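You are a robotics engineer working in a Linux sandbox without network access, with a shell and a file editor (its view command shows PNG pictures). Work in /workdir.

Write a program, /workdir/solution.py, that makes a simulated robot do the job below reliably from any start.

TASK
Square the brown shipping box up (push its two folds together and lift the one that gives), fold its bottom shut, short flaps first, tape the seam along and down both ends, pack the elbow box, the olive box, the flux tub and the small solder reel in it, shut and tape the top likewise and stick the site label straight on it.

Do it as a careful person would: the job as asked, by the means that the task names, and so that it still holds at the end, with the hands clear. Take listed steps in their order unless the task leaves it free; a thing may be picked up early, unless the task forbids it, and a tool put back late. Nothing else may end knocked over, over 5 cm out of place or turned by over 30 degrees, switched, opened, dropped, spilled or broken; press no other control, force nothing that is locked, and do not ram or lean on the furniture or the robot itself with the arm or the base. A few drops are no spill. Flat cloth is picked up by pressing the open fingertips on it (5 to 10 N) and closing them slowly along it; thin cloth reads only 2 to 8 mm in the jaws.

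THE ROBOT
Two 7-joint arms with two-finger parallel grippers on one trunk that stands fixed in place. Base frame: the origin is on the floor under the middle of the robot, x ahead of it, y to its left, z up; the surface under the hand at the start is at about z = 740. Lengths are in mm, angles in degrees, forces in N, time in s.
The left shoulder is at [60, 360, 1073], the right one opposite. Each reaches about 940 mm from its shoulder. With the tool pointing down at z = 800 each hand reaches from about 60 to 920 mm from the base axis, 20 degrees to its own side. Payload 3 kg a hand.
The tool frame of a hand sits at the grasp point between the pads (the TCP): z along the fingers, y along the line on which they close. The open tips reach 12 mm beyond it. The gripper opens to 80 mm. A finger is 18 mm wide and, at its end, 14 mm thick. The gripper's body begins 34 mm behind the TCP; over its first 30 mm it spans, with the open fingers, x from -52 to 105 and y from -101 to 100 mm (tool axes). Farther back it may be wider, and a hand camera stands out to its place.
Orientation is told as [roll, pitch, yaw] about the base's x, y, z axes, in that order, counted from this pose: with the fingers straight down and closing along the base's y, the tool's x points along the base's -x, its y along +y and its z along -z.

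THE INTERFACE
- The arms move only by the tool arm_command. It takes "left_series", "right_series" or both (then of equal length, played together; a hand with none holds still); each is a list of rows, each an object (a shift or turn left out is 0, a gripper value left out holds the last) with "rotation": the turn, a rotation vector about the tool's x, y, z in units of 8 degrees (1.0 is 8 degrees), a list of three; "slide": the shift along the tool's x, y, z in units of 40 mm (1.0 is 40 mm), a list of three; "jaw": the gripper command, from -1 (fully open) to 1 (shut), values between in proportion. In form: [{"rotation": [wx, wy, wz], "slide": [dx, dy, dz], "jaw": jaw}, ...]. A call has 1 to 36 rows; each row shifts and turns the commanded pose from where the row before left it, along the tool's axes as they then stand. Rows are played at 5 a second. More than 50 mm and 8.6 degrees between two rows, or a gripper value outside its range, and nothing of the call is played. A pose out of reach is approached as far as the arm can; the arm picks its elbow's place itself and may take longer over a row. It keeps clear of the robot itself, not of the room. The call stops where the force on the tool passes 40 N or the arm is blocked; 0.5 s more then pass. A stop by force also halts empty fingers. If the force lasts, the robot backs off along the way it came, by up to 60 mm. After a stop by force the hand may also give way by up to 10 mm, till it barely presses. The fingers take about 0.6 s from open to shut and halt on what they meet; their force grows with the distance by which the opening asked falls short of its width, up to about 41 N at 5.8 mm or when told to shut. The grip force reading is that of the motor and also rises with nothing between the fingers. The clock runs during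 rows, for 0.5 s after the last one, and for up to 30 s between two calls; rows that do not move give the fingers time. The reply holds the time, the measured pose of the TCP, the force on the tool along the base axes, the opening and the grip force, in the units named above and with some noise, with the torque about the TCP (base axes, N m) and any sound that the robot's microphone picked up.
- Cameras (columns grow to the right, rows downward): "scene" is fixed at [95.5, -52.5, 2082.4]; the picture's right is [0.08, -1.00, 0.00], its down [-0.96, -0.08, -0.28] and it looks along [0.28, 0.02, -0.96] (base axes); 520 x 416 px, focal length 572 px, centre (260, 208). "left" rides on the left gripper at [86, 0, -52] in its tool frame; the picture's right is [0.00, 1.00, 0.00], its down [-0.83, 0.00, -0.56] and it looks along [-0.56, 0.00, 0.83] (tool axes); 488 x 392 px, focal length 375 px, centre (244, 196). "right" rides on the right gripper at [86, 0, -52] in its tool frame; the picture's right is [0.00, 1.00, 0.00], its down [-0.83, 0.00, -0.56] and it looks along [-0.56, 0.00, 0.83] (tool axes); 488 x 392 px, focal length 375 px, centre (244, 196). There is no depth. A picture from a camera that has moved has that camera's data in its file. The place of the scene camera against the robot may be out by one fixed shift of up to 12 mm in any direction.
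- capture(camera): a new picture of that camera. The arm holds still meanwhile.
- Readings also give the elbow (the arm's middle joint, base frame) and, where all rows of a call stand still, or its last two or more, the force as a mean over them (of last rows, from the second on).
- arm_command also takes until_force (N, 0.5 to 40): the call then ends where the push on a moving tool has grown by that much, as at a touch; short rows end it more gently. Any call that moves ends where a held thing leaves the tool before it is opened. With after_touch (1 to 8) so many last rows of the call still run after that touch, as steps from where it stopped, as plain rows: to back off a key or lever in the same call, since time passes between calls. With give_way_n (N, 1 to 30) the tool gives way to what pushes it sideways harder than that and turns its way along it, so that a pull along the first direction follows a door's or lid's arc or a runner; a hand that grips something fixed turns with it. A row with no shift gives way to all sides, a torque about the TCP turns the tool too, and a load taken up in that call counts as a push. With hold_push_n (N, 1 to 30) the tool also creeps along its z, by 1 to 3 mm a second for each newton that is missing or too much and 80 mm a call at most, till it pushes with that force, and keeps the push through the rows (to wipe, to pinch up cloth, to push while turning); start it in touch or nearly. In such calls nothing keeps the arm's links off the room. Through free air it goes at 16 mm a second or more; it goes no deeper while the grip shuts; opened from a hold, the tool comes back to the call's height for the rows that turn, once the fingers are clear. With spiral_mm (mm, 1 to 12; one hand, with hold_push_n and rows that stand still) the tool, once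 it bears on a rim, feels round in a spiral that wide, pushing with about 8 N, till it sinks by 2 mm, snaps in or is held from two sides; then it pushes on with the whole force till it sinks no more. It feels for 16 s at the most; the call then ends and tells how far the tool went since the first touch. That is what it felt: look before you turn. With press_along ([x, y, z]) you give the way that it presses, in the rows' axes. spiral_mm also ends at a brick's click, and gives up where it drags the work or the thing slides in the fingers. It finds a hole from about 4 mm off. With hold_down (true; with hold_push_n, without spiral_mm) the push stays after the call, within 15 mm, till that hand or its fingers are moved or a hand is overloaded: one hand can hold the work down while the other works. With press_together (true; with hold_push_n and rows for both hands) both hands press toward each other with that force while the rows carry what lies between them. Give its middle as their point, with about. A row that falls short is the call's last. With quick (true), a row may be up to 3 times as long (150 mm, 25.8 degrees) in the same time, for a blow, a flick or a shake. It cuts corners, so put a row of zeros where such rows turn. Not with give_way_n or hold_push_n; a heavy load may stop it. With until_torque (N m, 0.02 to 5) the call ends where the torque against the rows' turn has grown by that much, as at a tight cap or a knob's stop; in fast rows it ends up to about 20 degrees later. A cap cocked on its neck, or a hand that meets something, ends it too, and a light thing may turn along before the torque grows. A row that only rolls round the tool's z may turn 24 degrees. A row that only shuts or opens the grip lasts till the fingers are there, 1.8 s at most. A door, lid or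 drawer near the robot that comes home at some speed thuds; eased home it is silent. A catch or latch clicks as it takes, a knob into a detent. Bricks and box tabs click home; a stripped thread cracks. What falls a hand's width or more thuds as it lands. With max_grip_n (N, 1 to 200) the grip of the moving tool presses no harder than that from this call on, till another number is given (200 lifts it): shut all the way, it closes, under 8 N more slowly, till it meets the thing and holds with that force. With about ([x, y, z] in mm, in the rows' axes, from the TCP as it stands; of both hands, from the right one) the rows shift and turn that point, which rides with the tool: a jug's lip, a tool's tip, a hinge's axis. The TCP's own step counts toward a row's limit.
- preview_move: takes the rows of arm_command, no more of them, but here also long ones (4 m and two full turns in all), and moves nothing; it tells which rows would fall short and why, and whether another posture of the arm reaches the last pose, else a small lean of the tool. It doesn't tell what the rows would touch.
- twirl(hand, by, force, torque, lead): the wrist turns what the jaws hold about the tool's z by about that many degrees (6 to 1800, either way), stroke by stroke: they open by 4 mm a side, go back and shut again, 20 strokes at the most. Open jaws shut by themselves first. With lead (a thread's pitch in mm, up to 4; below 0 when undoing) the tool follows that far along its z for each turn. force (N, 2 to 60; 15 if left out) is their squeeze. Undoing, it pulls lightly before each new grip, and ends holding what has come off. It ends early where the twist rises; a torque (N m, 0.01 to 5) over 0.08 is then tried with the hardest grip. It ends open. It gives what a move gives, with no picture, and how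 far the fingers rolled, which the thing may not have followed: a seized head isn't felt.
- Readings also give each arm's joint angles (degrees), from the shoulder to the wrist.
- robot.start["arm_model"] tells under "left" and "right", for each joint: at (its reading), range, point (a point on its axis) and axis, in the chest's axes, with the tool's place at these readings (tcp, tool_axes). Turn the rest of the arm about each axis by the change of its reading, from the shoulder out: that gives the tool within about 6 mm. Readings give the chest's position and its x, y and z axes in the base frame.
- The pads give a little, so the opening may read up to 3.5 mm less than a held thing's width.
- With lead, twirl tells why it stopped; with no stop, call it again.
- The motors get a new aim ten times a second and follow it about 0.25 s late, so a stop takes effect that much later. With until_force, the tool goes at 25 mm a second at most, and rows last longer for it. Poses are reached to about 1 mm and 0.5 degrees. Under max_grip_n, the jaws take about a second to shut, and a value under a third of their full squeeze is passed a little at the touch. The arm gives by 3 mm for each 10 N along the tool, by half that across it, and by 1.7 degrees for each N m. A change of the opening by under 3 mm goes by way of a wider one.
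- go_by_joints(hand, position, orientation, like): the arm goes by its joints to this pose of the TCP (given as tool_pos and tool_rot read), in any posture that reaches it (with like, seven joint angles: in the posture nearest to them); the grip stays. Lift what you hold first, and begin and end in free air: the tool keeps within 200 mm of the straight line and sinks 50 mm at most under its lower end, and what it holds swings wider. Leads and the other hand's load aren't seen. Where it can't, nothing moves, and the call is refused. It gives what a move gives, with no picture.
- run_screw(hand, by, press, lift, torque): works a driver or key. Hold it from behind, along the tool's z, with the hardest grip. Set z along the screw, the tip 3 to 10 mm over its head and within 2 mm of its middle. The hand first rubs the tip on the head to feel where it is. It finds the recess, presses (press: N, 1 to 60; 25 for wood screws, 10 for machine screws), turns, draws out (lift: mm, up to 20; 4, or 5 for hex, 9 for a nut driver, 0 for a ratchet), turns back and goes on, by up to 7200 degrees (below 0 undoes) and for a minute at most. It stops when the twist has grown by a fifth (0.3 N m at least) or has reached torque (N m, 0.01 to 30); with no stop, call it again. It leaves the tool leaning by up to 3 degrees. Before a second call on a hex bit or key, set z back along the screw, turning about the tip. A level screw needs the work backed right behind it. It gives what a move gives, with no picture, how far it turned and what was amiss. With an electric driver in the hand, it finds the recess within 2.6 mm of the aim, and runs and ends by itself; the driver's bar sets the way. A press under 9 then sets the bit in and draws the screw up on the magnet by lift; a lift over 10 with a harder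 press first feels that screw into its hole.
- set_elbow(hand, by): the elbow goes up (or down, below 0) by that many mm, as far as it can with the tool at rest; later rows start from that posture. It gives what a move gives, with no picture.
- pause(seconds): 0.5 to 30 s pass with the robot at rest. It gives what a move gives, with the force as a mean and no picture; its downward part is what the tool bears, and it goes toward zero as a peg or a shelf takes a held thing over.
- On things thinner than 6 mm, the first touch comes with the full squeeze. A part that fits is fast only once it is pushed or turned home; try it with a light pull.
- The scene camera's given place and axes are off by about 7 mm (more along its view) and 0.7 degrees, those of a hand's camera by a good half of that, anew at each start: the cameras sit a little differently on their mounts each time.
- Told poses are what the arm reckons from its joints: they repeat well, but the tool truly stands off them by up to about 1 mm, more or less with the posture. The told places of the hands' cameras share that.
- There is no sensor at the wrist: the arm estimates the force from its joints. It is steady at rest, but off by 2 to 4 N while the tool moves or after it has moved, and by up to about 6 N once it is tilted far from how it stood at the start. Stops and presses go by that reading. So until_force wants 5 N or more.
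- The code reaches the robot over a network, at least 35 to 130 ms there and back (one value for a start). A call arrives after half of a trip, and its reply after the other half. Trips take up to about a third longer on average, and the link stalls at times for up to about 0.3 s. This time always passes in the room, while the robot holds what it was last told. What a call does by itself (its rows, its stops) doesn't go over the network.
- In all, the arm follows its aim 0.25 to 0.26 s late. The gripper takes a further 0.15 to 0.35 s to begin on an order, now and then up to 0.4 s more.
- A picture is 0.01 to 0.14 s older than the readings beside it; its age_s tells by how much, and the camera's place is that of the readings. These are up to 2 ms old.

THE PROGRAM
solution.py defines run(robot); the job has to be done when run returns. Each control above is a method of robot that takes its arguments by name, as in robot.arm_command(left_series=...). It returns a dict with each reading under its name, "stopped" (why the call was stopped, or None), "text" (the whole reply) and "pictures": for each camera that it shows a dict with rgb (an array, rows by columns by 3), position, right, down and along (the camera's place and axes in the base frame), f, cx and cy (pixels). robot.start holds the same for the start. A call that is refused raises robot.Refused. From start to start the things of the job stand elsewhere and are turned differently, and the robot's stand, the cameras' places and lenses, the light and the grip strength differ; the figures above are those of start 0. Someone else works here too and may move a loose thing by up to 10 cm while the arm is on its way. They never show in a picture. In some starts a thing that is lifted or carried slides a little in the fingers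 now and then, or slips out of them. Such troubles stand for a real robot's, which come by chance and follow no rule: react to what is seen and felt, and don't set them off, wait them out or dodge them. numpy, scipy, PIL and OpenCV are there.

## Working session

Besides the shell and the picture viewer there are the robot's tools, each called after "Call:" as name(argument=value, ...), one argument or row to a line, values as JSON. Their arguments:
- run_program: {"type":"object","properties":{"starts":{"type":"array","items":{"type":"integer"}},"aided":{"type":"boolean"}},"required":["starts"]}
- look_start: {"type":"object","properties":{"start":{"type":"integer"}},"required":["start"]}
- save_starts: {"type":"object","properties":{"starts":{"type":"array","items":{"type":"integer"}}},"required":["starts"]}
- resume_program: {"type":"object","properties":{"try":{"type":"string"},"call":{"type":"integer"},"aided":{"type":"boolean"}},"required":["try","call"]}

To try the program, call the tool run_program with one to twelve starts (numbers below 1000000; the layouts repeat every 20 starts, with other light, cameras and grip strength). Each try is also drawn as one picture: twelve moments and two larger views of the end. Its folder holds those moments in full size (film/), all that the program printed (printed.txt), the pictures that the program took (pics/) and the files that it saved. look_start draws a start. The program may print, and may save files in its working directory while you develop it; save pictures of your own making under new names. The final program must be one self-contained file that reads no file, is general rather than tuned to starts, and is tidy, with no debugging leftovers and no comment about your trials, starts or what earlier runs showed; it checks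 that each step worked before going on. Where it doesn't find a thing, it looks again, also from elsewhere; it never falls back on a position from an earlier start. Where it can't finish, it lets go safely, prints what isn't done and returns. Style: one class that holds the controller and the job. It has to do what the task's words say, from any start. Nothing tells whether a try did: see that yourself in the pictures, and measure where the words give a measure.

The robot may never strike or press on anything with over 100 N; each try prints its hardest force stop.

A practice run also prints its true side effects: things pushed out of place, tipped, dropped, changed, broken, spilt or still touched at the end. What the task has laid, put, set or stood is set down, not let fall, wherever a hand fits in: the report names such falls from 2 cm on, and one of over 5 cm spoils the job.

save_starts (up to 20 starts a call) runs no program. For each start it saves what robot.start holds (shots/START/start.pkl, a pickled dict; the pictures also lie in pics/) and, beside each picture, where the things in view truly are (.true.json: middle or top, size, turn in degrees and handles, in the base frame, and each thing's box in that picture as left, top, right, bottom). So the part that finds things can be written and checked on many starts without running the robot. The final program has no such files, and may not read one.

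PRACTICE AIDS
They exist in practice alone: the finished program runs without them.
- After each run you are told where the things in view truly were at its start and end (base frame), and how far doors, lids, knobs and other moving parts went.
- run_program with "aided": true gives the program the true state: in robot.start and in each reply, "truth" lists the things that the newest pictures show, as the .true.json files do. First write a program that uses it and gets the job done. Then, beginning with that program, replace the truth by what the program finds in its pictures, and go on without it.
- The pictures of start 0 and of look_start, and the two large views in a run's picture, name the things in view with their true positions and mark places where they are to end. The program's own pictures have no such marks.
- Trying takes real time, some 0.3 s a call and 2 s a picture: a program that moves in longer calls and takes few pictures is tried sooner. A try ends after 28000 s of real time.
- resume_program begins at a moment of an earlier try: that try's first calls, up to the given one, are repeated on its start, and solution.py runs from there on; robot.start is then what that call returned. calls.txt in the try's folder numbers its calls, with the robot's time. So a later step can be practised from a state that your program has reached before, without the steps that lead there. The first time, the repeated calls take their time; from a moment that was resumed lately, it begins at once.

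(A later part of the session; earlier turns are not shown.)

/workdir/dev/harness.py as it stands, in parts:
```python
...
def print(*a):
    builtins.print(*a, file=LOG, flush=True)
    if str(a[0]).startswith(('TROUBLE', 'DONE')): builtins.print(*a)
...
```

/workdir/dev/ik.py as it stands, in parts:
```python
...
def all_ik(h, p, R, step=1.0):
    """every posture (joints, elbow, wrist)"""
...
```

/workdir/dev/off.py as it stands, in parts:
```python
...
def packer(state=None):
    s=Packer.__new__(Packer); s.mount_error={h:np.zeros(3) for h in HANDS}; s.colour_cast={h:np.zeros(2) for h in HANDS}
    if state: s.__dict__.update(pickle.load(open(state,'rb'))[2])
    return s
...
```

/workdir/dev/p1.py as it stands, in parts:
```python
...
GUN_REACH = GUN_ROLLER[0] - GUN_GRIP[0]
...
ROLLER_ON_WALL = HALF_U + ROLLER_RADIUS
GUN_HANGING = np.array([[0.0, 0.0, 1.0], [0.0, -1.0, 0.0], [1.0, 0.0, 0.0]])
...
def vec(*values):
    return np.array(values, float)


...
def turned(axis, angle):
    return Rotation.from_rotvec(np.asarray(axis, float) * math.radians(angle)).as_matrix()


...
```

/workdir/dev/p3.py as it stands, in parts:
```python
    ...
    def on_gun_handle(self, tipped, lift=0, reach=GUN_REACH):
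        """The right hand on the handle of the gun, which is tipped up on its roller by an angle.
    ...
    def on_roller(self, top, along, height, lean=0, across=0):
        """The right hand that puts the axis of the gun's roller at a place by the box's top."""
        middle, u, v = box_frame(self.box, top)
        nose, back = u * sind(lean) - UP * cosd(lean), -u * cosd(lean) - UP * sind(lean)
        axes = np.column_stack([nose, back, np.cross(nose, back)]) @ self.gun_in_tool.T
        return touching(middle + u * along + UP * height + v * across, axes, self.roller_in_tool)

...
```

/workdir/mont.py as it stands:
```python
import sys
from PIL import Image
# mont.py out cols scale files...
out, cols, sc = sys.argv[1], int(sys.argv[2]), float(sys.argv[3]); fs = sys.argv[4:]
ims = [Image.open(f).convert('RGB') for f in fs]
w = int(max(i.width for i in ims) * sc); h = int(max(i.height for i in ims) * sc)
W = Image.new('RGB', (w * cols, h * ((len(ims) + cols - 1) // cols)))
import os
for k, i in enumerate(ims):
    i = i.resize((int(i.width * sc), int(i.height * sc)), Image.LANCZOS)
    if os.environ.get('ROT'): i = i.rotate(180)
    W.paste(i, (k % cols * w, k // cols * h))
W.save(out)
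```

```bash
cd /workdir && for s in 0 1 ; do echo "---- $s"; cut -c1-230 runs/070_start$s/log.txt | tail -45; done; ls runs/070_start1 runs/070_start1/pics | head -60
```

```text
---- 0
== 0 find the things (call 0)
box [ 453.3 -216.2   17. ] gun [ 527.5 -547.3   -9. ] label [592.3  60.9 -18.1] work [ 490.  -181.3    0. ] mount [-0.6  0.8 -4.4] [-1.2 -2.1  2.3]
== 1 make room (call 6)
[9] found box [ 452.4 -217.8   16.9] true [384.0, -153.0, 828.0] -73.0 bw=178 lw=2
[11] found tape gun [ 526.5 -548.2   -9. ] true [523.0, -551.0, 769.0] -9.0 
== 2 square the box up (call 11)
[13] found box [ 452.9 -218.2   16.9] true [384.0, -153.0, 828.0] -73.0 bw=178 lw=2
[17 square_up:602] F [ 0.   2.6 -0.1] [ 1.7 -2.8 -1.3] 50.0 50.0
[18 square_up:603] F [-1.5  8.5 -1.2] [ 3.6 -8.3 -1.3] 50.0 50.0
[20 square_up:604] F [1.5 8.1 5.8] [ 0.3 -3.1  5.6] 50.0 50.0
[22 square_up:608] F [1.9 1.2 0.4] [ 0.1 -0.1 -1.2] 50.0 50.0
[23 square_up:611] F [ 0.6 -0.3 -2. ] [ 0.4  0.5 -0.8] 50.0 50.0
[26] found box [ 487.6 -228.9    0.3] true [442.0, -210.0, 828.0] -90.0 bw=98 lw=82 rw=82
== 3 turn its bottom up (call 26)
[30 quarter_turn:643] F [ 0.2 20.3  2.3] [  0.9 -17.4  -2.9] 49.9 50.4
[31 quarter_turn:644] F [ 2.2 19.3 -3.1] [ -0.8 -18.8  -2.1] 50.0 50.0
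[32 quarter_turn:646] F [ 1.5 17.7  0.7] [  0.5 -19.6  -0.9] 50.0 50.0
[34 quarter_turn:648] F [ 1.1  0.  -1.8] [ 0.4  0.5 -2.4] 50.0 50.0
[38] found box [ 492.2 -177.9   -0.1] true [489.0, -182.0, 921.0] -90.0 bw=90 lw=90 rw=90
== 4 fold its bottom shut (call 38)
[41 fold_flaps:689] F [ 0.1 -2.4  5.3] [1.7 3.7 4.7] 79.9 79.9
[43 fold_flaps:692] F [ 0.1  0.7 -0.8] [ 0.9  0.5 -0.4] 79.9 79.9
[46 fold_flaps:697] F [-0.8 -2.5  6.9] [3.6 3.2 7.3] 0.0 0.0
[47 fold_flaps:703] F [ 4.3 -0.7  4.4] [-3.   0.2  6. ] 0.0 0.0
[49 fold_flaps:705] F [ 0.4  0.2 -1.6] [ 0.4 -0.7 -1.4] 0.0 0.0
[51 swing:1122] swing left [-119.   42.  139.  135.  -26.   80.   33.] [  3. -30.   4. 136.   2.  73.   6.]
[53] found box [ 492.8 -173.2   -4.1] true [491.0, -180.0, 921.0] -94.0 bbf=53 bw=89 fbf=52 lbf=90 lw=91 rbf=92 rw=91
== 5 tape its bottom (call 53)
[55] found box [ 492.8 -173.    -3.9] true [491.0, -180.0, 921.0] -94.0 bbf=53 bw=89 fbf=52 lbf=90 lw=91 rbf=92 rw=91
[57] found tape gun [ 526.6 -548.8   -9.3] true [523.0, -551.0, 769.0] -9.0 
[61 take_gun:780] F [-0.3  1.   0.2] [-0.4  0.  -4.5] 0.0 22.0
[64 take_gun:783] STOP stopped in row 9 (right hand): the force on the tool changed by as much as was asked; the commanded pose now l [ 450.5  300.7 1151.4] [ 704.7 -595.6 1020.4]
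[66 sight_gun:1132] gun reach 267.8 [-27.7  32.5 264.4]
[67 run_tape:868] LIMIT right [ 110.9   28.6 -142.6  106.9   20.    90.8 -208.8]
TROUBLE tape its bottom the right hand found no way: it found no way there; nothing moved ['tape_bottom:924', 'tape:918', 'run_tape:869', 'swing:1122']
---- 1
[45 quarter_turn:648] F [ 1.4  3.7 -2.7] [2.1 0.6 0.2] 50.1 49.8
[49] found box [ 518.8 -158.6   -0.5] true [519.0, -160.0, 921.0] -90.0 bw=90 lw=90 rw=90
== 4 fold its bottom shut (call 49)
[52 fold_flaps:689] F [ 0.  -2.4  5.7] [1.1 3.  7.3] 80.1 80.1
[54 fold_flaps:692] F [ 0.7  2.1 -0.8] [0.4 0.2 0.4] 80.1 79.8
[57 fold_flaps:697] F [-2.6  0.3  6.8] [2.  1.7 7.9] 0.0 0.0
[58 fold_flaps:703] F [3.8 3.4 7.2] [-3.8 -0.7  7.8] 0.0 0.0
[60 fold_flaps:705] F [-0.2  1.4 -2.8] [ 0.2 -1.1 -0.4] 0.0 0.0
[63] found box [ 517.8 -157.6   -3.8] true [518.0, -162.0, 921.0] -94.0 bbf=53 bw=88 fbf=52 lbf=89 lw=92 rbf=90 rw=92
== 5 tape its bottom (call 63)
[65] found box [ 518.1 -157.9   -3.8] true [518.0, -162.0, 921.0] -94.0 bbf=53 bw=88 fbf=52 lbf=89 lw=92 rbf=90 rw=92
[67] found tape gun [ 599.3 -627.6    5.4] true [599.0, -629.0, 769.0] 5.0 
[71 take_gun:780] F [0.6 1.3 1.8] [-2.3  1.5 -1.7] 0.0 22.1
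[74 take_gun:783] STOP stopped in row 10 (right hand): the force on the tool changed by as much as was asked; the commanded pose now  [ 448.5  299.7 1151. ] [ 783.2 -628.7 1020.9]
[76 sight_gun:1132] gun reach 268.3 [-22.9  32.5 265.6]
[77 run_tape:868] LIMIT right [ -72.6  -24.7   43.7  101.9   19.2   91.9 -205.8]
[78 swing:1122] swing right [ -73.  -25.   44.  102.   19.   92. -206.] [  61.  -34.  -52.  101.  -28.   96. -167.]
[80 swing:1122] swing left [-57. -40. 114. 106. -12.  59. -80.] [ 92.  23. -27. 105. -40.  68. -63.]
[82 run_tape:873] roller [-161.1   40. ] [-160.5   41.7   -0.4] 21.8 [  83   11  -47   85    5   84 -140] [ 135 -252 1372]
[85 run_tape:876] roller [-146.1  -48. ] [-147.2  -47.9    0.4] 21.8 [  86    8  -49  101    3   70 -140] [ 129 -266 1378]
[86 press_on_wall:856] heard: rip
[86 press_on_wall:856] F [ 2.3  0.7 20.3] [-0.4  4.8 -2. ] 80.1 22.1
[86 press_on_wall:856] roller [-118.1  -48. ] [-129.8  -48.4    0.8] 22.1 [  86    2  -50  107    0   67 -140] [ 127 -298 1387]
[87 run_tape:878] heard: rip
[87 run_tape:878] F [ 2.4  0.  19.7] [-1.6  3.6 -3.3] 80.1 22.1
[87 run_tape:878] roller [-118.1   -4. ] [-128.7   -5.1    0.5] 22.1 [  86    2  -49  100    0   73 -139] [ 127 -300 1387]
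[88 run_tape:879] heard: rip
[88 run_tape:879] F [ 2.   0.2 19.4] [ 0.   6.5 -0.6] 80.1 22.7
[88 run_tape:879] roller [-98.1   5.   -3. ] [-111.6    6.7    1.4] 22.7 [  84   -6  -48  106   -4   71 -139] [ 123 -346 1393]
[90 run_tape:881] F [ 2.  -0.9  4.4] [ 0.3  1.6 -3.4] 80.1 21.8
[90 run_tape:881] roller [ 60.   4. -25.] [60.9  3.3  1.5] 21.8 [  70  -48  -54  130  -19   68 -149] [  51 -575 1319]
[93 run_tape:885] F [ 0.6  0.5 -0.2] [ 0.3 -0.2 -1.9] 80.1 21.8
[93 run_tape:885] roller [105.   0. -52.] [106.3  -1.6   2.8] 21.8 [  63  -70  -74  132  -15   68 -168] [  -3 -653 1202]
[94 run_tape:887] F [ 0.5  0.4 -0.4] [ 0.7  1.6 -2.3] 80.1 21.8
[94 run_tape:887] roller [139.1  -6.  -52. ] [139.6  -6.4   2.7] 21.8 [  62  -71  -75  128  -16   72 -170] [  -7 -655 1196]
[95 press_on_wall:856] heard: snap
[95 press_on_wall:856] F [ 0.7  0.6 -0.7] [ 0.7 -0.3 -3.3] 80.1 21.8
[95 press_on_wall:856] roller [122.1  -6.  -52. ] [122.8  -7.2   2.9] 21.8 [  62  -70  -75  130  -16   70 -169] [  -6 -654 1199]
[96 press_on_wall:856] F [ 1.   0.7 -1.1] [ 0.7 -0.9 -3.5] 80.1 21.8
[96 press_on_wall:856] roller [122.1  -6.  -52. ] [122.5  -7.1   3. ] 21.8 [  62  -70  -75  131  -16   69 -169] [  -4 -654 1199]
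[97 press_on_wall:856] F [ 1.2  1.3 -0.8] [ 0.6 -0.6 -2.9] 80.1 21.8
[97 press_on_wall:856] roller [122.1  -6.  -52. ] [123.3  -7.2   2.9] 21.8 [  63  -70  -74  132  -16   68 -168] [  -3 -654 1200]
[98 press_on_wall:856] F [ 1.3  1.7 -1.2] [ 0.4 -0.8 -3.6] 80.1 21.8
[98 press_on_wall:856] roller [122.1  -6.  -52. ] [122.9  -6.5   3. ] 21.8 [  63  -70  -74  133  -16   67 -168] [  -2 -654 1201]
TROUBLE tape its bottom the box gives way to the tape gun ['tape_bottom:924', 'tape:918', 'run_tape:890']
runs/070_start1:
calls.txt
film
film.png
log.txt
pics
printed.txt
solution.py
state0.pkl
state1.pkl
state2.pkl
state3.pkl
state4.pkl
state5.pkl

runs/070_start1/pics:
000_left.json
000_left.png
000_right.json
000_right.png
000_scene.json
000_scene.png
002_left.json
002_left.png
003_right.json
003_right.png
006_left.json
006_left.png
007_right.json
007_right.png
009_left.json
009_left.png
010_right.json
010_right.png
014_right.json
014_right.png
017_right.json
017_right.png
027_right.json
027_right.png
030_right.json
030_right.png
049_right.json
049_right.png
065_right.json
065_right.png
084_right.json
084_right.png
086_right.json
086_right.png
088_right.json
088_right.png
099_right.json
099_right.png
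```

View /workdir/runs/070_start1/film.png

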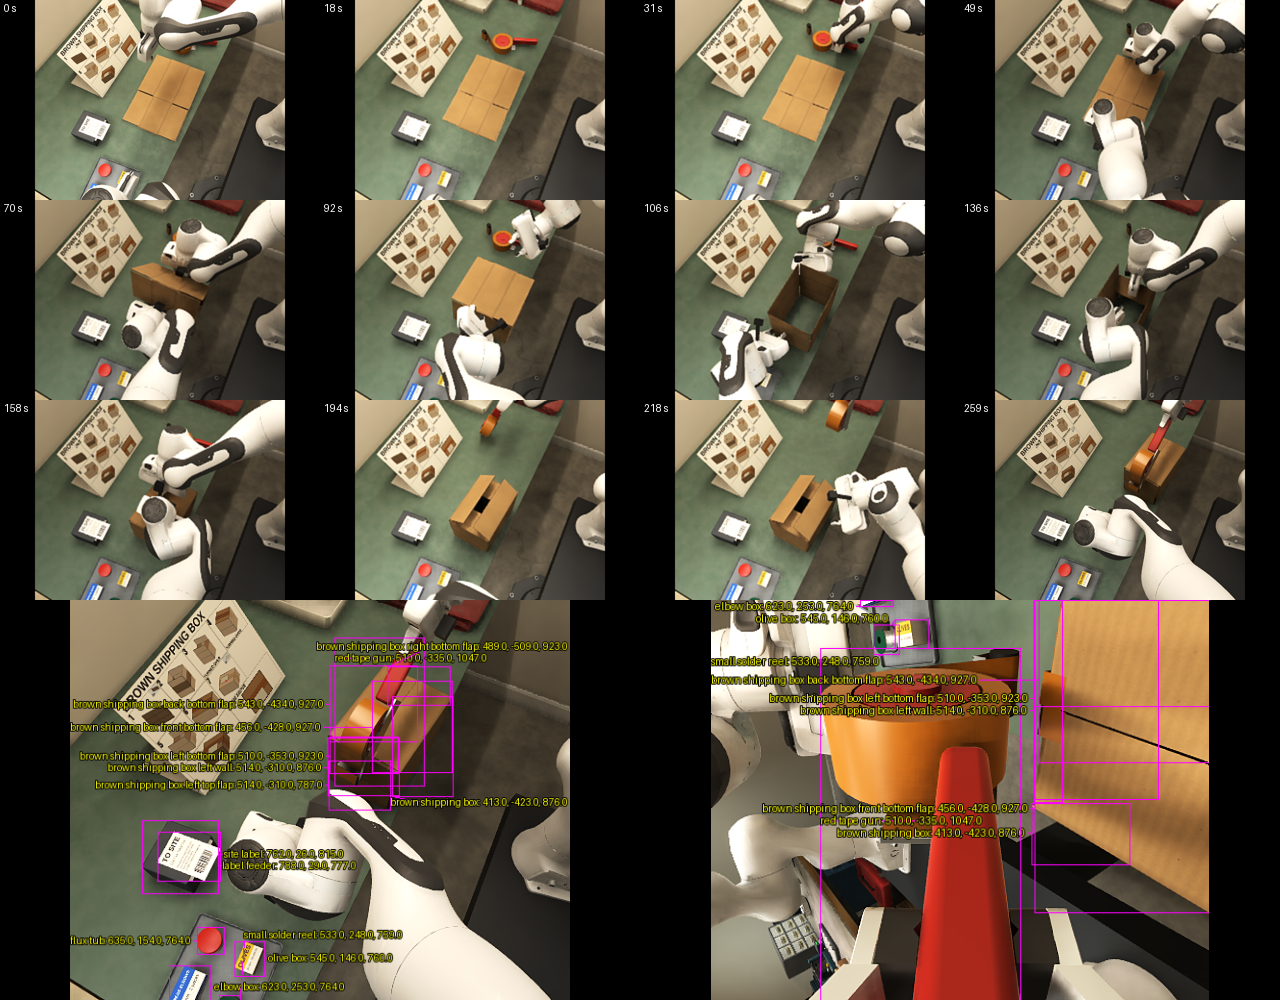

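```bash
cd /workdir && tail -32 runs/070_start1/calls.txt | cut -c1-220; for s in 6 17; do echo "---- $s"; grep -A45 "== 5" runs/070_start$s/log.txt | cut -c1-150 | grep -v found; done
```

```text
67 174.3 s capture
68 183.0 s arm_command
69 184.6 s arm_command
70 188.9 s arm_command
71 192.4 s arm_command
72 193.8 s arm_command
73 195.6 s arm_command
74 198.1 s arm_command
75 199.3 s arm_command
76 199.3 s capture
77 201.8 s arm_command
78 206.3 s go_by_joints
79 212.9 s arm_command
80 217.8 s go_by_joints
81 218.5 s arm_command
82 222.1 s arm_command
83 223.6 s arm_command
84 225.7 s arm_command
85 227.1 s arm_command
86 229.0 s arm_command
87 231.2 s arm_command
88 234.5 s arm_command
89 236.7 s arm_command
90 242.6 s arm_command
91 246.5 s arm_command
92 247.9 s arm_command
93 251.9 s arm_command
94 253.9 s arm_command
95 255.4 s arm_command
96 256.5 s arm_command
97 257.7 s arm_command
98 258.8 s arm_command
---- 6
== 5 tape its bottom (call 64)
[72 take_gun:780] F [ 2.5 -1.3 -1.8] [-0.8  1.1 -3. ] 0.0 22.0
[75 take_gun:783] STOP stopped in row 8 (right hand): the force on the tool changed by as much as was asked; the commanded pose now l [ 450.8  299.5 1
[77 sight_gun:1132] gun reach 269.7 [-11.7  32.5 268.4]
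[79 swing:1122] swing right [  52.  -32.  -46.  103.  -24.   98. -170.] [  52.  -32.  -46.  103.  -24.   98. -170.]
[81 swing:1122] swing left [-50. -44. 109. 108.  -7.  59. -82.] [ 94.  22. -26. 106. -40.  70. -61.]
[83 run_tape:873] roller [-161.1   40. ] [-161.6   40.6    1.6] 22.0 [  71    6  -31   88    1   85 -136] [ 133 -278 1381]
[86 run_tape:876] roller [-146.1  -48. ] [-146.1  -48.1   -1.1] 22.0 [  70    3  -29  104    0   72 -136] [ 128 -292 1385]
[87 press_on_wall:856] heard: rip
[87 press_on_wall:856] F [ 1.5  1.4 18. ] [ 1.2  4.8 -5.5] 80.0 22.0
[87 press_on_wall:856] roller [-118.1  -48. ] [-129.4  -48.1   -0.7] 22.0 [  69   -2  -30  110   -1   69 -137] [ 120 -318 1391]
[88 run_tape:878] heard: rip
[88 run_tape:878] F [ 0.3 -0.1 18. ] [-0.6  2.8 -5.9] 80.0 22.2
[88 run_tape:878] roller [-118.1   -4. ] [-128.7   -4.1   -0.6] 22.2 [  68   -2  -29  103   -1   76 -137] [ 120 -319 1391]
[89 run_tape:879] heard: rip
[89 run_tape:879] F [ 2.2  0.5 15.8] [-2.1  1.   9.9] 80.0 22.0
[89 run_tape:879] roller [-98.1   5.   -3. ] [-99.7  13.2   0. ] 22.0 [  72   -8  -34  106   -4   76 -138] [ 111 -352 1395]
[91 run_tape:881] heard: rip, rip, rip, rip
[91 run_tape:881] F [-0.9  1.6  1.2] [0.7 0.4 6.3] 80.0 22.0
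[91 run_tape:881] roller [ 60.   4. -25.] [55.5 10.9  0.3] 22.0 [  58  -45  -47  132   -8   69 -156] [  14 -548 1336]
[94 run_tape:885] heard: rip
[94 run_tape:885] F [ 0.7 -0.5 12.8] [ 1.9 -1.4  0.2] 80.0 22.5
[94 run_tape:885] roller [105.   0. -52.] [102.2   3.7  -0.6] 22.5 [  56  -62  -72  134   -5   71 -176] [ -26 -624 1244]
[95 run_tape:887] heard: rip
[95 run_tape:887] F [-0.1 -0.7 13. ] [ 0.2 -2.9 -3.5] 80.0 22.5
[95 run_tape:887] roller [139.1  -6.  -52. ] [141.8  -8.7  -0.2] 22.5 [  55  -62  -74  130   -7   75 -178] [ -28 -625 1243]
[96 press_on_wall:856] heard: rip
[96 press_on_wall:856] F [ 0.3 -0.3 12.6] [-0.7 -6.  -3.4] 80.0 22.5
[96 press_on_wall:856] roller [122.1  -6.  -52. ] [129.3 -10.1   0.2] 22.5 [  55  -62  -73  132   -7   73 -177] [ -28 -623 1246]
[97 run_tape:891] heard: rip
[97 run_tape:891] F [ 1.5  1.2 11.2] [ 1.6 -4.5 -2.1] 80.0 22.5
[97 run_tape:891] roller [122.1 -43.  -52. ] [129.2 -47.1   1.3] 22.5 [  55  -62  -77  135   -9   70 -179] [ -27 -627 1239]
[98 run_tape:892] heard: snap
[98 run_tape:892] F [ 1.1  0.8 12.6] [ 1.3 -5.8 -3.7] 80.0 22.5
[98 run_tape:892] roller [125.1 -46.  -41. ] [129.5 -47.4   0.8] 22.5 [  54  -56  -67  137  -11   68 -173] [ -21 -604 1275]
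[99 run_tape:893] F [-0.7  0.5 11.4] [ 0.7 -1.8 -4. ] 80.0 22.5
[99 run_tape:893] roller [201.1 -48.  -37. ] [201.1 -47.7   1. ] 22.5 [  53  -56  -69  130  -14   75 -176] [ -25 -601 1276]
[100 run_tape:894] roller [256.1  20.  -20. ] [255.9  21.   -1. ] 22.2 [  51  -48  -54  121  -17   85 -169] [ -17 -558 1321]
[104 put_gun_back:818] STOP stopped in row 7 (right hand): the force on the tool changed by as much as was asked; the commanded pose now l [ 449.   29
== 6 turn it on its side (call 113)
[116 travel:277] LIMIT right [ 30.2 -36.2 -52.6 166.7  72.6  50.  -21.1]
[119 quarter_turn:643] F [ 0.1 21.5  1.3] [  0.1 -21.7   1.2] 50.2 50.0
[120 quarter_turn:644] F [-1.8 19.8 -1.5] [  1.8 -23.7  -1.2] 50.0 50.0
---- 17
== 5 tape its bottom (call 64)
[72 take_gun:780] F [-0.5 -0.4  0.4] [-0.5  0.5 -4.8] 0.0 22.0
[75 take_gun:783] STOP stopped in row 8 (right hand): the force on the tool changed by as much as was asked; the commanded pose now l [ 451.3  299.7 1
[77 sight_gun:1132] gun reach 268.6 [-21.6  32.5 266.1]
[79 swing:1122] swing right [  50.  -34.  -45.  105.  -24.   95. -170.] [  50.  -34.  -45.  105.  -24.   95. -170.]
[81 swing:1122] swing left [-57. -34. 119. 108. -20.  62. -72.] [ 94.  21. -26. 106. -40.  70. -60.]
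[83 run_tape:873] roller [-161.1   40. ] [-162.2   42.4    3.2] 22.0 [  70    5  -28   89   -1   83 -135] [ 132 -281 1382]
[86 run_tape:876] roller [-146.1  -48. ] [-146.3  -47.9   -0.2] 22.0 [  68    2  -27  106   -3   69 -134] [ 125 -297 1387]
[87 press_on_wall:856] heard: rip
[87 press_on_wall:856] F [-1.2  2.8 16.9] [-0.6  5.3 -5.5] 79.4 22.0
[87 press_on_wall:856] roller [-118.1  -48. ] [-129.7  -48.1    0.1] 22.0 [  67   -3  -27  111   -3   66 -136] [ 117 -322 1392]
[88 run_tape:878] heard: rip
[88 run_tape:878] F [-1.7  3.  18. ] [-1.2  4.4 -5.7] 79.6 22.0
[88 run_tape:878] roller [-118.1   -4. ] [-127.2   -4.4   -0.3] 22.0 [  67   -3  -26  105   -4   73 -136] [ 116 -324 1393]
[89 run_tape:879] heard: rip
[89 run_tape:879] F [-0.7  2.7 17. ] [ 1.1  2.8 10.7] 79.6 22.0
[89 run_tape:879] roller [-98.1   5.   -3. ] [-102.1   13.3    1.3] 22.0 [  70   -9  -32  108   -6   74 -136] [ 107 -357 1396]
[91 run_tape:881] heard: rip, rip, rip, rip, rip
[91 run_tape:881] F [-2.   2.2  0.8] [0.4 1.2 2.6] 79.6 22.2
[91 run_tape:881] roller [ 60.   4. -25.] [53.  10.   0.5] 22.2 [  58  -46  -46  134   -9   66 -156] [   9 -551 1333]
[94 run_tape:885] heard: rip
[94 run_tape:885] F [-2.6 -2.2 15.3] [ 0.  -0.5 -2.1] 79.6 22.7
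[94 run_tape:885] roller [105.   0. -52.] [102.5   2.3  -0.9] 22.7 [  55  -63  -71  136   -6   68 -176] [ -33 -626 1238]
[95 run_tape:887] heard: rip
[95 run_tape:887] F [-1.6 -1.7 15.2] [-1.4 -0.9 -5.7] 79.6 22.4
[95 run_tape:887] roller [139.1  -6.  -52. ] [142.3 -10.4  -0.6] 22.4 [  54  -63  -73  132   -8   72 -178] [ -35 -626 1237]
[96 press_on_wall:856] F [-3.  -1.6 16.2] [-1.9 -5.4 -4.9] 79.6 22.4
[96 press_on_wall:856] roller [122.1  -6.  -52. ] [129.5 -11.    0.2] 22.4 [  54  -63  -72  134   -8   70 -177] [ -34 -624 1241]
[97 press_on_wall:856] F [-2.2 -1.4 15.8] [-2.4 -5.  -4.9] 79.6 22.9
[97 press_on_wall:856] roller [122.1  -6.  -52. ] [129.3 -11.2   0.5] 22.9 [  54  -63  -72  134   -8   70 -176] [ -34 -624 1241]
[98 press_on_wall:856] F [-2.1 -1.7 15.8] [-1.9 -3.3 -7.3] 79.6 23.1
[98 press_on_wall:856] roller [122.1  -6.  -52. ] [130.  -11.1   0.1] 23.1 [  54  -63  -72  135   -8   70 -176] [ -34 -624 1241]
[99 run_tape:891] F [-2.5 -1.4 16. ] [-1.4 -4.4 -4.8] 79.6 23.1
[99 run_tape:891] roller [122.1 -43.  -52. ] [129.5 -47.8   0.4] 23.1 [  54  -63  -76  137  -10   66 -178] [ -32 -628 1235]
[100 run_tape:892] heard: snap
[100 run_tape:892] F [-2.5 -2.2 15.6] [ 0.  -4.3 -4.7] 79.6 23.1
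[100 run_tape:892] roller [125.1 -46.  -41. ] [131.  -47.8  -1.1] 23.1 [  53  -57  -66  139  -12   65 -172] [ -27 -605 1271]
[101 run_tape:893] F [-2.1 -2.  15.6] [-0.2 -0.9 -5.3] 79.6 23.1
[101 run_tape:893] roller [201.1 -48.  -37. ] [201.3 -47.7  -1.9] 23.1 [  52  -57  -68  133  -14   72 -175] [ -33 -602 1271]
[102 run_tape:894] roller [256.1  20.  -20. ] [256.1  20.3   0.2] 22.0 [  50  -49  -52  124  -18   82 -168] [ -22 -558 1320]
[106 put_gun_back:818] STOP stopped in row 8 (right hand): the force on the tool changed by as much as was asked; the commanded pose now l [ 449.5  30
TROUBLE tape its bottom the tape does not run the whole way ['tape_bottom:924']
```

```bash
cd /workdir && ls runs/070_start17/pics/*.png | tail -4; python3 mont.py /tmp/m.png 2 1.3 $(ls runs/070_start17/pics/*.png | tail -2)
```

```text
runs/070_start17/pics/089_right.png
runs/070_start17/pics/100_right.png
runs/070_start17/pics/141_left.png
runs/070_start17/pics/143_right.png
```

View /tmp/m.png

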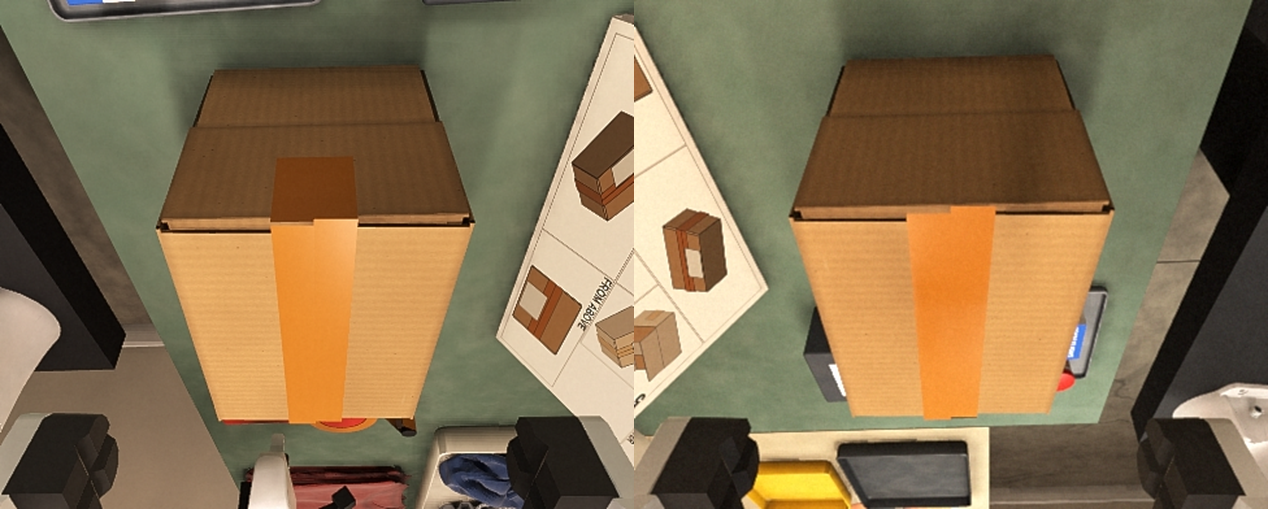

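```bash
cd /workdir && cat dev/ik.py; cat dev/k14.py; cat dev/off.py; cat dev/layouts.py | head -40
```

```text
LO = A(-164, -99, -164, 6, -164, -33, -209); HI = A(164, 99, 164, 174, 164, 179, 119)
def _rz(t):
    c, s, o = np.cos(t), np.sin(t), np.zeros_like(t); return np.stack([c, -s, o, s, c, o, o, o, o + 1], -1).reshape(-1, 3, 3)
def _ry(t):
    c, s, o = np.cos(t), np.sin(t), np.zeros_like(t); return np.stack([c, o, s, o, o + 1, o, -s, o, c], -1).reshape(-1, 3, 3)
def all_ik(h, p, R, step=1.0):
    """every posture (joints, elbow, wrist)"""
    if h == 'left':
        M = np.diag([1, -1, 1.0]); p = M @ p; R = M @ R @ M
    S = A(60, -360, 1073); q7 = np.radians(np.arange(LO[6], HI[6], step))
    R6 = R @ _rz(-q7); W = p - 207 * R[:, 2] + 88 * R6[:, :, 0]; w = W - S
    a, b = math.hypot(316, 82.5), math.hypot(384, 82.5)
    cg = ((w ** 2).sum(1) - a * a - b * b) / (2 * a * b); ok = abs(cg) < 1
    q4 = np.arccos(np.clip(cg, -1, 1)) + math.atan2(82.5, 316) + math.atan2(82.5, 384)
    w4 = _ry(-q4) @ A(82.5, 0, 316) + A(-82.5, 0, 384); w6 = np.einsum('nji,nj->ni', R6, w)
    s5 = -w6[:, 1] / w4[:, 0]; ok &= abs(s5) <= 1; s5 = np.clip(s5, -1, 1); out = []
    for q5 in (np.arcsin(s5), (2 * np.pi - np.arcsin(s5)) % (2 * np.pi) - np.pi):
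        q6 = np.arctan2(np.cos(q5) * w4[:, 0], w4[:, 2]) - np.arctan2(w6[:, 0], w6[:, 2]); q6 = (q6 + 1.5) % (2 * np.pi) - 1.5
        R3 = R6 @ _ry(-q6) @ _rz(-q5) @ _ry(-q4); E = S + R3 @ A(82.5, 0, 316)
        for sg in (1, -1):
            q2 = sg * np.arccos(np.clip(R3[:, 2, 2], -1, 1)); q1 = np.arctan2(sg * R3[:, 1, 2], sg * R3[:, 0, 2]); q3 = np.arctan2(sg * R3[:, 2, 1], -sg * R3[:, 2, 0])
            out.append(np.c_[np.degrees(np.c_[q1, q2, q3, q4, q5, q6, q7]), E, W][ok])
    o = np.vstack(out); m = np.minimum(o[:, :7] - LO, HI - o[:, :7]).min(1)
    o = np.c_[o, m][m > 0]
    if h == 'left': o[:, [8, 11]] *= -1
    return o
def best_path(h, poses, zmin=860, q0=None, jump=22, step=2.0):
    """the continuous posture path with the greatest least margin"""
    prev = None; hist = []
    for k, (p, R) in enumerate(poses):
        o = all_ik(h, p, R, step); o = o[(o[:, 9] > zmin + 20) & (o[:, 12] > zmin)]
        if k == 0 and q0 is not None: o = o[abs(o[:, 3:7] - q0[3:7]).max(1) < 40]
        if not len(o): return -k - 100, None
        sc = o[:, 13]; arg = None
        if prev is not None:
            near = (abs(o[:, None, 3:7] - prev[None, :, 3:7]).max(2) < jump) & (np.linalg.norm(o[:, None, 7:10] - prev[None, :, 7:10], axis=2) < 90)
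            M = np.where(near, ps[None], -1); arg = M.argmax(1); sc = np.minimum(sc, M.max(1))
            if sc.max() < 0: return -k, None
        prev, ps = o, sc; hist.append((o, arg))
    i = ps.argmax(); best = ps[i]; qs = []
    for o, arg in hist[::-1]:
        qs.append(o[i]); i = arg[i] if arg is not None else 0
    return best, np.array(qs[::-1])
def dense(ws, step=40, turn=10):
    out = [ws[0]]
    for (p0, R0_), (p1, R1) in zip(ws, ws[1:]):
        n = max(1, math.ceil(np.linalg.norm(p1 - p0) / step), math.ceil(ang(R0_, R1) / turn)); rv = Rot.from_matrix(R0_.T @ R1).as_rotvec()
        out += [(p0 + (p1 - p0) * i / n, R0_ @ Rot.from_rotvec(rv * i / n).as_matrix()) for i in range(1, n + 1)]
    return out
exec(open('/workdir/dev/off.py').read())
A=vec; Rot=Rotation
exec(open('/workdir/dev/ik.py').read())
s=packer('runs/069_start0/state4.pkl')
s.gun_in_tool=turned((0,1,0),-5)@GUN_HANGING; s.roller_in_tool=vec(-23,32.5,265)
w=ROLLER_ON_WALL
P=[(220,85,-20,25),(-w-25,85,-20,25),(-w-25,40),(-w+10,-48),(-w+38,5,-3),(0,5,-10),(60,4,-25),(105,0,-52),(w+3,0,-52),(w-10,-43,-52),(w+65,-48,-37),(w+120,20,-20)]
for box in ((490,-160,0),(490,-180,-4),(520,-200,-4)):
  for top in (929,846):
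    s.box=vec(*box); print(box,top)
    for p in P[:4]+P[6:10]:
        pose=s.on_roller(top,*p)
        o=all_ik('right',*pose,step=2); o=o[(o[:,9]>1050)]
        out=[]
        for sel in (o[:,0]<-20,abs(o[:,0])<=60,o[:,0]>60):
            c=o[sel&(o[:,6]<0)]
            if len(c): c=c[c[:,13].argmax()]; out.append('%s E%s m%d'%(c[:7].round().astype(int).tolist(),c[7:10].round().astype(int).tolist(),c[13]))
        if box[1]==-180: print(' ',vec(*p[:3]),pose[0].round(),out[1] if len(out)>1 else out)
        else: print(' ',[x.split('m')[-1] for x in out],end='')
    print()
# offline helpers: load saved pictures as views
import sys, json, pickle, numpy as np, cv2, glob, os
os.chdir('/workdir')
src=''.join(open(f).read() for f in sorted(glob.glob('dev/p[1-9].py')))
exec(src)
np.set_printoptions(suppress=True, precision=1, linewidth=200)
def packer(state=None):
    s=Packer.__new__(Packer); s.mount_error={h:np.zeros(3) for h in HANDS}; s.colour_cast={h:np.zeros(2) for h in HANDS}
    if state: s.__dict__.update(pickle.load(open(state,'rb'))[2])
    return s
def picture(f):
    j=json.load(open(f[:-4]+'.json')); j=j.get('camera',j) if isinstance(j.get('camera'),dict) else j
    j['rgb']=cv2.imread(f)[...,::-1].copy(); return j
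def draw(s,f,view,shape,origin,axes,im=None):
    im=cv2.imread(f) if im is None else im
    for c,ps in shape.items():
        for p in ps:
            cv2.polylines(im,[cv2.convexHull(np.round(s.pixels(view,p@axes.T+origin)*16).astype(np.int32))],True,(255,255,0),1,cv2.LINE_AA,4)
    return im
import json, numpy as np, cv2
W=np.full((4*330,5*400,3),255,np.uint8)
for i in range(20):
    th={}
    for c in ['scene','left','right']:
        for t in json.load(open(f'shots/{i}/pics/000_{c}.true.json'))['things']: th[t['name']]=t
    ox,oy=i%5*400,i//5*330
    P=lambda p:(int(ox+160-p[1]/3.2),int(oy+330-(p[0]-50)/3.2))
    def rect(c,s,yaw,col):
        a=np.radians(yaw);e=np.array([np.cos(a),np.sin(a)]);f=np.array([-e[1],e[0]]);c=np.array(c[:2])
        cv2.polylines(W,[np.array([P(c+e*s[0]/2*p+f*s[1]/2*q) for p,q in [(1,1),(1,-1),(-1,-1),(-1,1)]])],True,col,1)
    for n,t in th.items():
        if 'size' in t and 'brown' not in n: rect(t['centre'],t['size'],t['yaw'],(0,0,255) if 'gun' in n else (0,0,0))
    t=th['brown shipping box inside'];a=np.radians(t['yaw']);e=np.array([np.cos(a),np.sin(a)]);f=np.array([-e[1],e[0]])
    c=np.array(t['top'][:2])+f*45+e*85
    rect(c,(410,272),t['yaw'],(0,120,200))
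    for y in (360,-360): cv2.circle(W,P((60,y)),4,(255,0,0),-1)
    cv2.putText(W,str(i),(ox+5,oy+20),0,0.6,(0,0,0))
    cv2.line(W,P((300,500)),P((300,-700)),(200,200,200))
    print(i,c.round(),t['yaw'],end=' | ')
cv2.imwrite('v/a.png',W)
```

```bash
cd /workdir && cat > dev/k16.py <<'E'
exec(open('/workdir/dev/off.py').read())
A=vec; Rot=Rotation
exec(open('/workdir/dev/ik.py').read())
s=packer('runs/069_start0/state4.pkl')
s.gun_in_tool=turned((0,1,0),-5)@GUN_HANGING; s.roller_in_tool=vec(-23,32.5,265)
w=ROLLER_ON_WALL
def best(pose,sel=lambda o:(o[:,0]>0)&(o[:,2]<10)&(o[:,8]<-360)):
    o=all_ik('right',*pose,step=2); o=o[(o[:,9]>950)]; o=o[sel(o)&(o[:,6]<0)]
    if not len(o): return 'none'
    c=o[o[:,13].argmax()]; return '%s E%s m%d'%(c[:7].round().astype(int).tolist(),c[7:10].round().astype(int).tolist(),c[13])
for box in ((490,-160,-4),(490,-200,-4),(560,-200,-4)):
  for top in (929,846):
    s.box=vec(*box); print(box,top)
    for g in (-52,-62,-70,-78):
        print('  ',g,best(s.on_roller(top,w-10,-43,g)))
for gun in ((527,-548,-9),(599,-628,5),(500,-560,-25),(720,-560,-30),(480,-600,10)):
    s.gun=vec(*gun); print(gun)
    for p in (s.on_gun_handle(0,70,GUN_REACH-70),s.on_gun_handle(0),s.on_gun_handle(66),s.on_gun_handle(90,60)):
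        print('  ',p[0].round(),best(p,lambda o:o[:,0]>-999), '|',best(p))
E
python3 dev/k16.py
```

```text
(490, -160, -4) 929
   -52 [54, -66, -77, 137, -12, 67, -177] E[-41, -635, 1218] m32
   -62 [55, -71, -86, 134, -10, 69, -183] E[-42, -651, 1180] m26
   -70 [57, -76, -92, 131, -9, 71, -187] E[-40, -662, 1145] m22
   -78 [58, -81, -99, 127, -7, 74, -191] E[-35, -670, 1112] m18
(490, -160, -4) 846
   -52 [57, -70, -87, 141, -21, 61, -179] E[-34, -652, 1185] m29
   -62 [58, -77, -96, 135, -19, 65, -185] E[-36, -666, 1138] m22
   -70 [59, -80, -102, 130, -16, 68, -191] E[-31, -672, 1110] m18
   -78 [61, -86, -107, 124, -14, 73, -195] E[-24, -676, 1072] m13
(490, -200, -4) 929
   -52 [54, -67, -79, 132, -13, 72, -179] E[-40, -638, 1212] m30
   -62 [56, -74, -87, 128, -12, 75, -183] E[-40, -657, 1166] m25
   -70 [58, -78, -93, 125, -10, 77, -187] E[-36, -666, 1135] m21
   -78 [60, -82, -99, 120, -8, 80, -191] E[-29, -673, 1105] m17
(490, -200, -4) 846
   -52 [56, -71, -88, 136, -22, 66, -181] E[-36, -654, 1177] m27
   -62 [58, -77, -96, 129, -19, 70, -187] E[-34, -666, 1135] m21
   -70 [60, -82, -101, 124, -17, 74, -191] E[-29, -673, 1099] m16
   -78 [63, -85, -107, 118, -12, 78, -197] E[-16, -678, 1079] m12
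(560, -200, -4) 929
   -52 [68, -67, -83, 122, -14, 70, -177] E[29, -656, 1208] m32
   -62 [69, -72, -90, 118, -11, 72, -183] E[29, -670, 1171] m26
   -70 [70, -77, -95, 114, -8, 75, -187] E[32, -679, 1137] m21
   -78 [72, -82, -100, 110, -5, 78, -191] E[38, -684, 1104] m17
(560, -200, -4) 846
   -52 [70, -69, -92, 125, -19, 64, -181] E[35, -666, 1183] m28
   -62 [71, -76, -98, 119, -16, 68, -187] E[35, -679, 1138] m22
   -70 [72, -82, -102, 114, -14, 72, -191] E[39, -685, 1099] m16
   -78 [75, -85, -107, 107, -9, 77, -197] E[52, -686, 1076] m12
(527, -548, -9)
   [ 468. -556.  839.] [-109, 55, 77, 140, -74, 56, -149] E[49, -640, 1240] m34 | [71, -55, -103, 140, -74, 56, -149] E[49, -640, 1240] m34
   [ 399. -545.  769.] [-105, 43, 60, 148, -81, 37, -145] E[67, -617, 1275] m25 | [75, -43, -120, 148, -81, 37, -145] E[67, -617, 1275] m25
   [ 589. -576. 1008.] [-110, 54, 92, 130, -72, 48, -149] E[52, -625, 1263] m44 | [70, -54, -88, 130, -72, 48, -149] E[52, -625, 1263] m44
   [ 705. -594. 1081.] [-70, 54, 80, 80, -52, 88, -165] E[227, -578, 1249] m44 | [110, -54, -100, 80, -52, 88, -165] E[227, -578, 1249] m44
(599, -628, 5)
   [ 544. -650.  839.] [-97, 58, 70, 119, -68, 59, -175] E[103, -650, 1216] m34 | [83, -58, -110, 119, -68, 59, -175] E[103, -650, 1216] m34
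   [ 474. -657.  769.] [-103, 60, 63, 127, -78, 52, -173] E[65, -661, 1200] m36 | [77, -60, -117, 127, -78, 52, -173] E[65, -661, 1200] m36
   [ 666. -640. 1008.] [-96, 62, 85, 109, -66, 53, -175] E[115, -648, 1216] m34 | [84, -62, -95, 109, -66, 53, -175] E[115, -648, 1216] m34
   [ 782. -630. 1081.] [-40, 66, 73, 33, -63, 101, -193] E[339, -493, 1178] m16 | [140, -66, -107, 33, -63, 101, -193] E[339, -493, 1178] m16
(500, -560, -25)
   [ 441. -552.  839.] [-116, 65, 82, 144, -81, 65, -131] E[5, -657, 1198] m29 | [64, -65, -98, 144, -81, 65, -131] E[5, -657, 1198] m29
   [ 378. -522.  769.] [-107, 42, 61, 153, -85, 36, -125] E[58, -612, 1281] m21 | [73, -42, -119, 153, -85, 36, -125] E[58, -612, 1281] m21
   [ 552. -604. 1008.] [-118, 52, 96, 134, -76, 50, -133] E[20, -615, 1273] m39 | [62, -52, -84, 134, -76, 50, -133] E[20, -615, 1273] m39
   [ 658. -653. 1081.] [-79, 45, 75, 86, -44, 82, -157] E[184, -579, 1281] m52 | [101, -45, -105, 86, -44, 82, -157] E[184, -579, 1281] m52
(720, -560, -30)
   [ 662. -547.  839.] [-48, 38, 32, 108, -29, 43, -149] E[260, -514, 1280] m60 | [109, -57, -118, 105, -60, 58, -133] E[224, -606, 1212] m42
   [ 601. -512.  769.] [-58, 43, 40, 119, -50, 35, -133] E[245, -555, 1259] m54 | [105, -60, -121, 117, -71, 51, -123] E[206, -625, 1195] m39
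   [ 768. -608. 1008.] [-51, 35, 38, 94, -40, 39, -145] E[248, -509, 1295] m64 | [113, -49, -117, 91, -64, 51, -135] E[231, -572, 1253] m47
   [ 869. -666. 1081.] none | none
(480, -600, 10)
   [ 427. -627.  839.] [-121, 62, 79, 139, -78, 62, -177] E[-16, -647, 1210] m32 | [59, -62, -101, 139, -78, 62, -177] E[-16, -647, 1210] m32
   [ 358. -639.  769.] [-121, 51, 63, 144, -83, 44, -179] E[-14, -628, 1244] m29 | [59, -51, -117, 144, -83, 44, -179] E[-14, -628, 1244] m29
   [ 548. -606. 1008.] [-118, 65, 96, 132, -68, 53, -177] E[-2, -647, 1216] m32 | [62, -65, -84, 132, -68, 53, -177] E[-2, -647, 1216] m32
   [ 663. -586. 1081.] [-80, 63, 95, 91, -63, 94, -177] E[190, -619, 1223] m32 | [100, -63, -85, 91, -63, 94, -177] E[190, -619, 1223] m32
```

```bash
cd /workdir && grep -h "^box" runs/069_start*/log.txt runs/070_start*/log.txt | cut -c1-130; tail -8 runs/070_start6/log.txt | cut -c1-250; cat runs/070_start19/log.txt | cut -c1-200; python3 dev/layouts.py; cat dev/k15.py
```

```text
box [ 453.4 -216.    17. ] gun [ 527.2 -547.4   -9. ] label [592.7  61.3 -18.2] work [ 490.  -181.1    0. ] [ 490. -216.    0.] mo
box [ 573.4 -289.     3.2] gun [ 597.1 -619.7   23.4] label [763.5  26.2   7.1] work [ 520. -160.    0.] [ 520. -240.    0.] mount
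box [ 417.5 -116.    -2.7] gun [ 475.6 -480.5  -17.8] label [599.9 206.5 -11.8] work [ 490. -160.    0.] [ 490. -130.    0.] mount
box [ 444.1 -216.8   -0.5] gun [ 465.6 -538.    -0.2] label [586.9  89.3  -0.6] work [ 490. -160.    0.] [ 490.  -216.8    0. ] mo
box [ 539.5 -119.3   14.7] gun [ 587.  -458.3   16.6] label [672.6 216.3   4.3] work [ 490. -160.    0.] [ 490. -130.    0.] mount
box [ 469.  -253.1   15.4] gun [ 539.  -550.3  -17.8] label [665.  140.8  23.8] work [ 490. -160.    0.] [ 490. -240.    0.] mount
box [ 717.9 -233.2   24.8] gun [ 611.1 -603.6   25.5] label [759.9  97.4 -19. ] work [ 518.9 -160.     0. ] [ 518.9 -233.2    0. ]
box [ 501.2 -230.6    3.5] gun [ 493.6 -530.2   11.6] label [598.   79.3 -13.4] work [ 490. -160.    0.] [ 490.  -230.6    0. ] mo
box [ 453.3 -216.2   17. ] gun [ 527.5 -547.3   -9. ] label [592.3  60.9 -18.1] work [ 490.  -181.3    0. ] mount [-0.6  0.8 -4.4]
box [ 573.2 -289.1    3.2] gun [ 597.  -619.4   23.5] label [763.7  27.2   7.1] work [ 520. -160.    0.] mount [  3.    2.2 -10.7]
box [ 444.3 -216.3   -0. ] gun [ 465.2 -536.7    0.6] label [586.   89.1  -0.2] work [ 490. -160.    0.] mount [ 0.9 -0.8  2.3] [ 
box [ 501.1 -230.3    3.5] gun [ 493.8 -529.9   11.7] label [598.4  79.5 -13.6] work [ 490. -160.    0.] mount [ 2.6 -5.   7.3] [-
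[128 travel:277] LIMIT left [138.4 -99.2 -94.4 144.4   2.5 -22.6 -13. ]
[129 quarter_turn:641] LIMIT left [ 145.1  -98.6 -121.4  127.8  -69.3  -26.3   45.1]
[131 quarter_turn:643] F [-3.3 22.8  1.3] [  1.4 -24.2   3.8] 35.8 36.5
[132 quarter_turn:644] F [-5.7 19.1 -2.2] [  2.8 -21.4  -0.3] 36.2 36.2
[133 quarter_turn:646] F [-8.  18.4 22.5] [  4.1 -24.1   4.4] 36.2 36.5
[135 quarter_turn:648] F [  2.7 -11.8  21.5] [ 2.5 -4.3 -0.1] 36.0 36.0
[136 quarter_turn:649] STOP stopped in row 2 (left hand): the force on the tool passed its limit at 42 N (the readings are from after the  [549.6 -14.8 837.3] [ 551.1 -310.8  829.6]
TROUBLE turn it upright stopped in row 2 (left hand): the force on the tool passed its limit at 42 N (the readings are from after the stop); the commanded pose is now the measured one ['turn_upright:662', 'quarter_turn:649', 'move_both:255']
== 0 find the things (call 0)
TROUBLE find the things not found: olive box []
0 [ 452. -221.] -73.0 | 1 [ 576. -292.] -87.0 | 2 [ 491. -126.] -98.0 | 3 [ 468. -254.] -74.0 | 4 [ 723. -236.] -66.0 | 5 [ 444. -298.] -83.0 | 6 [ 503. -232.] -87.0 | 7 [ 497. -235.] -64.0 | 8 [ 492. -200.] -80.0 | 9 [ 445. -170.] -90.0 | 10 [ 483. -163.] -72.0 | 11 [ 476. -172.] -86.0 | 12 [ 449. -181.] -102.0 | 13 [ 476. -173.] -114.0 | 14 [ 417. -120.] -92.0 | 15 [ 441. -286.] -104.0 | 16 [ 547. -259.] -63.0 | 17 [ 445. -220.] -90.0 | 18 [ 540. -117.] -75.0 | 19 [ 488. -277.] -114.0 | exec(open('/workdir/dev/off.py').read())
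s=packer()
for i in range(20):
    th={}
    for c in ['scene','left','right']:
        for t in json.load(open(f'shots/{i}/pics/000_{c}.true.json'))['things']: th[t['name']]=t
    t=th['brown shipping box inside'];a=np.radians(t['yaw']);e=np.array([np.cos(a),np.sin(a)]);f=np.array([-e[1],e[0]])
    c=np.array(t['top'][:2])+f*45+e*85; flat=vec(*c,t['yaw']+90)
    L=s.on_folds(flat,2,0,-5,(0,-8),0)[0]
    pts=np.vstack([hand_underside(50),block([-9,9],[-25,25],[12])])@L[1].T+L[0]
    out=[]
    lab=vec(*th['site label']['centre'][:2],th['site label']['yaw']+90); s.label=lab
    def rect(t): return outline(block([-t['size'][0]/2,t['size'][0]/2],[-t['size'][1]/2,t['size'][1]/2],[0]),vec(*t['centre'][:2],t['yaw']))
    obs={'feeder':(s.feeder_outline(),815)}
    if 'order tray' in th: obs['tray']=(rect(th['order tray']),752)
    for n in ITEMS:
        if n in th: obs[n[:5]]=(rect(th[n]),744+ITEMS[n][2])
    print(i,flat.round(),{k:round(min(max(z-top,-cv2.pointPolygonTest(cv2.convexHull(cn),(x,y),True)) for x,y,z in pts)) for k,(cn,top) in obs.items() if k in('feeder','tray') or 1},th.get('order tray',{}).get('size'))
```

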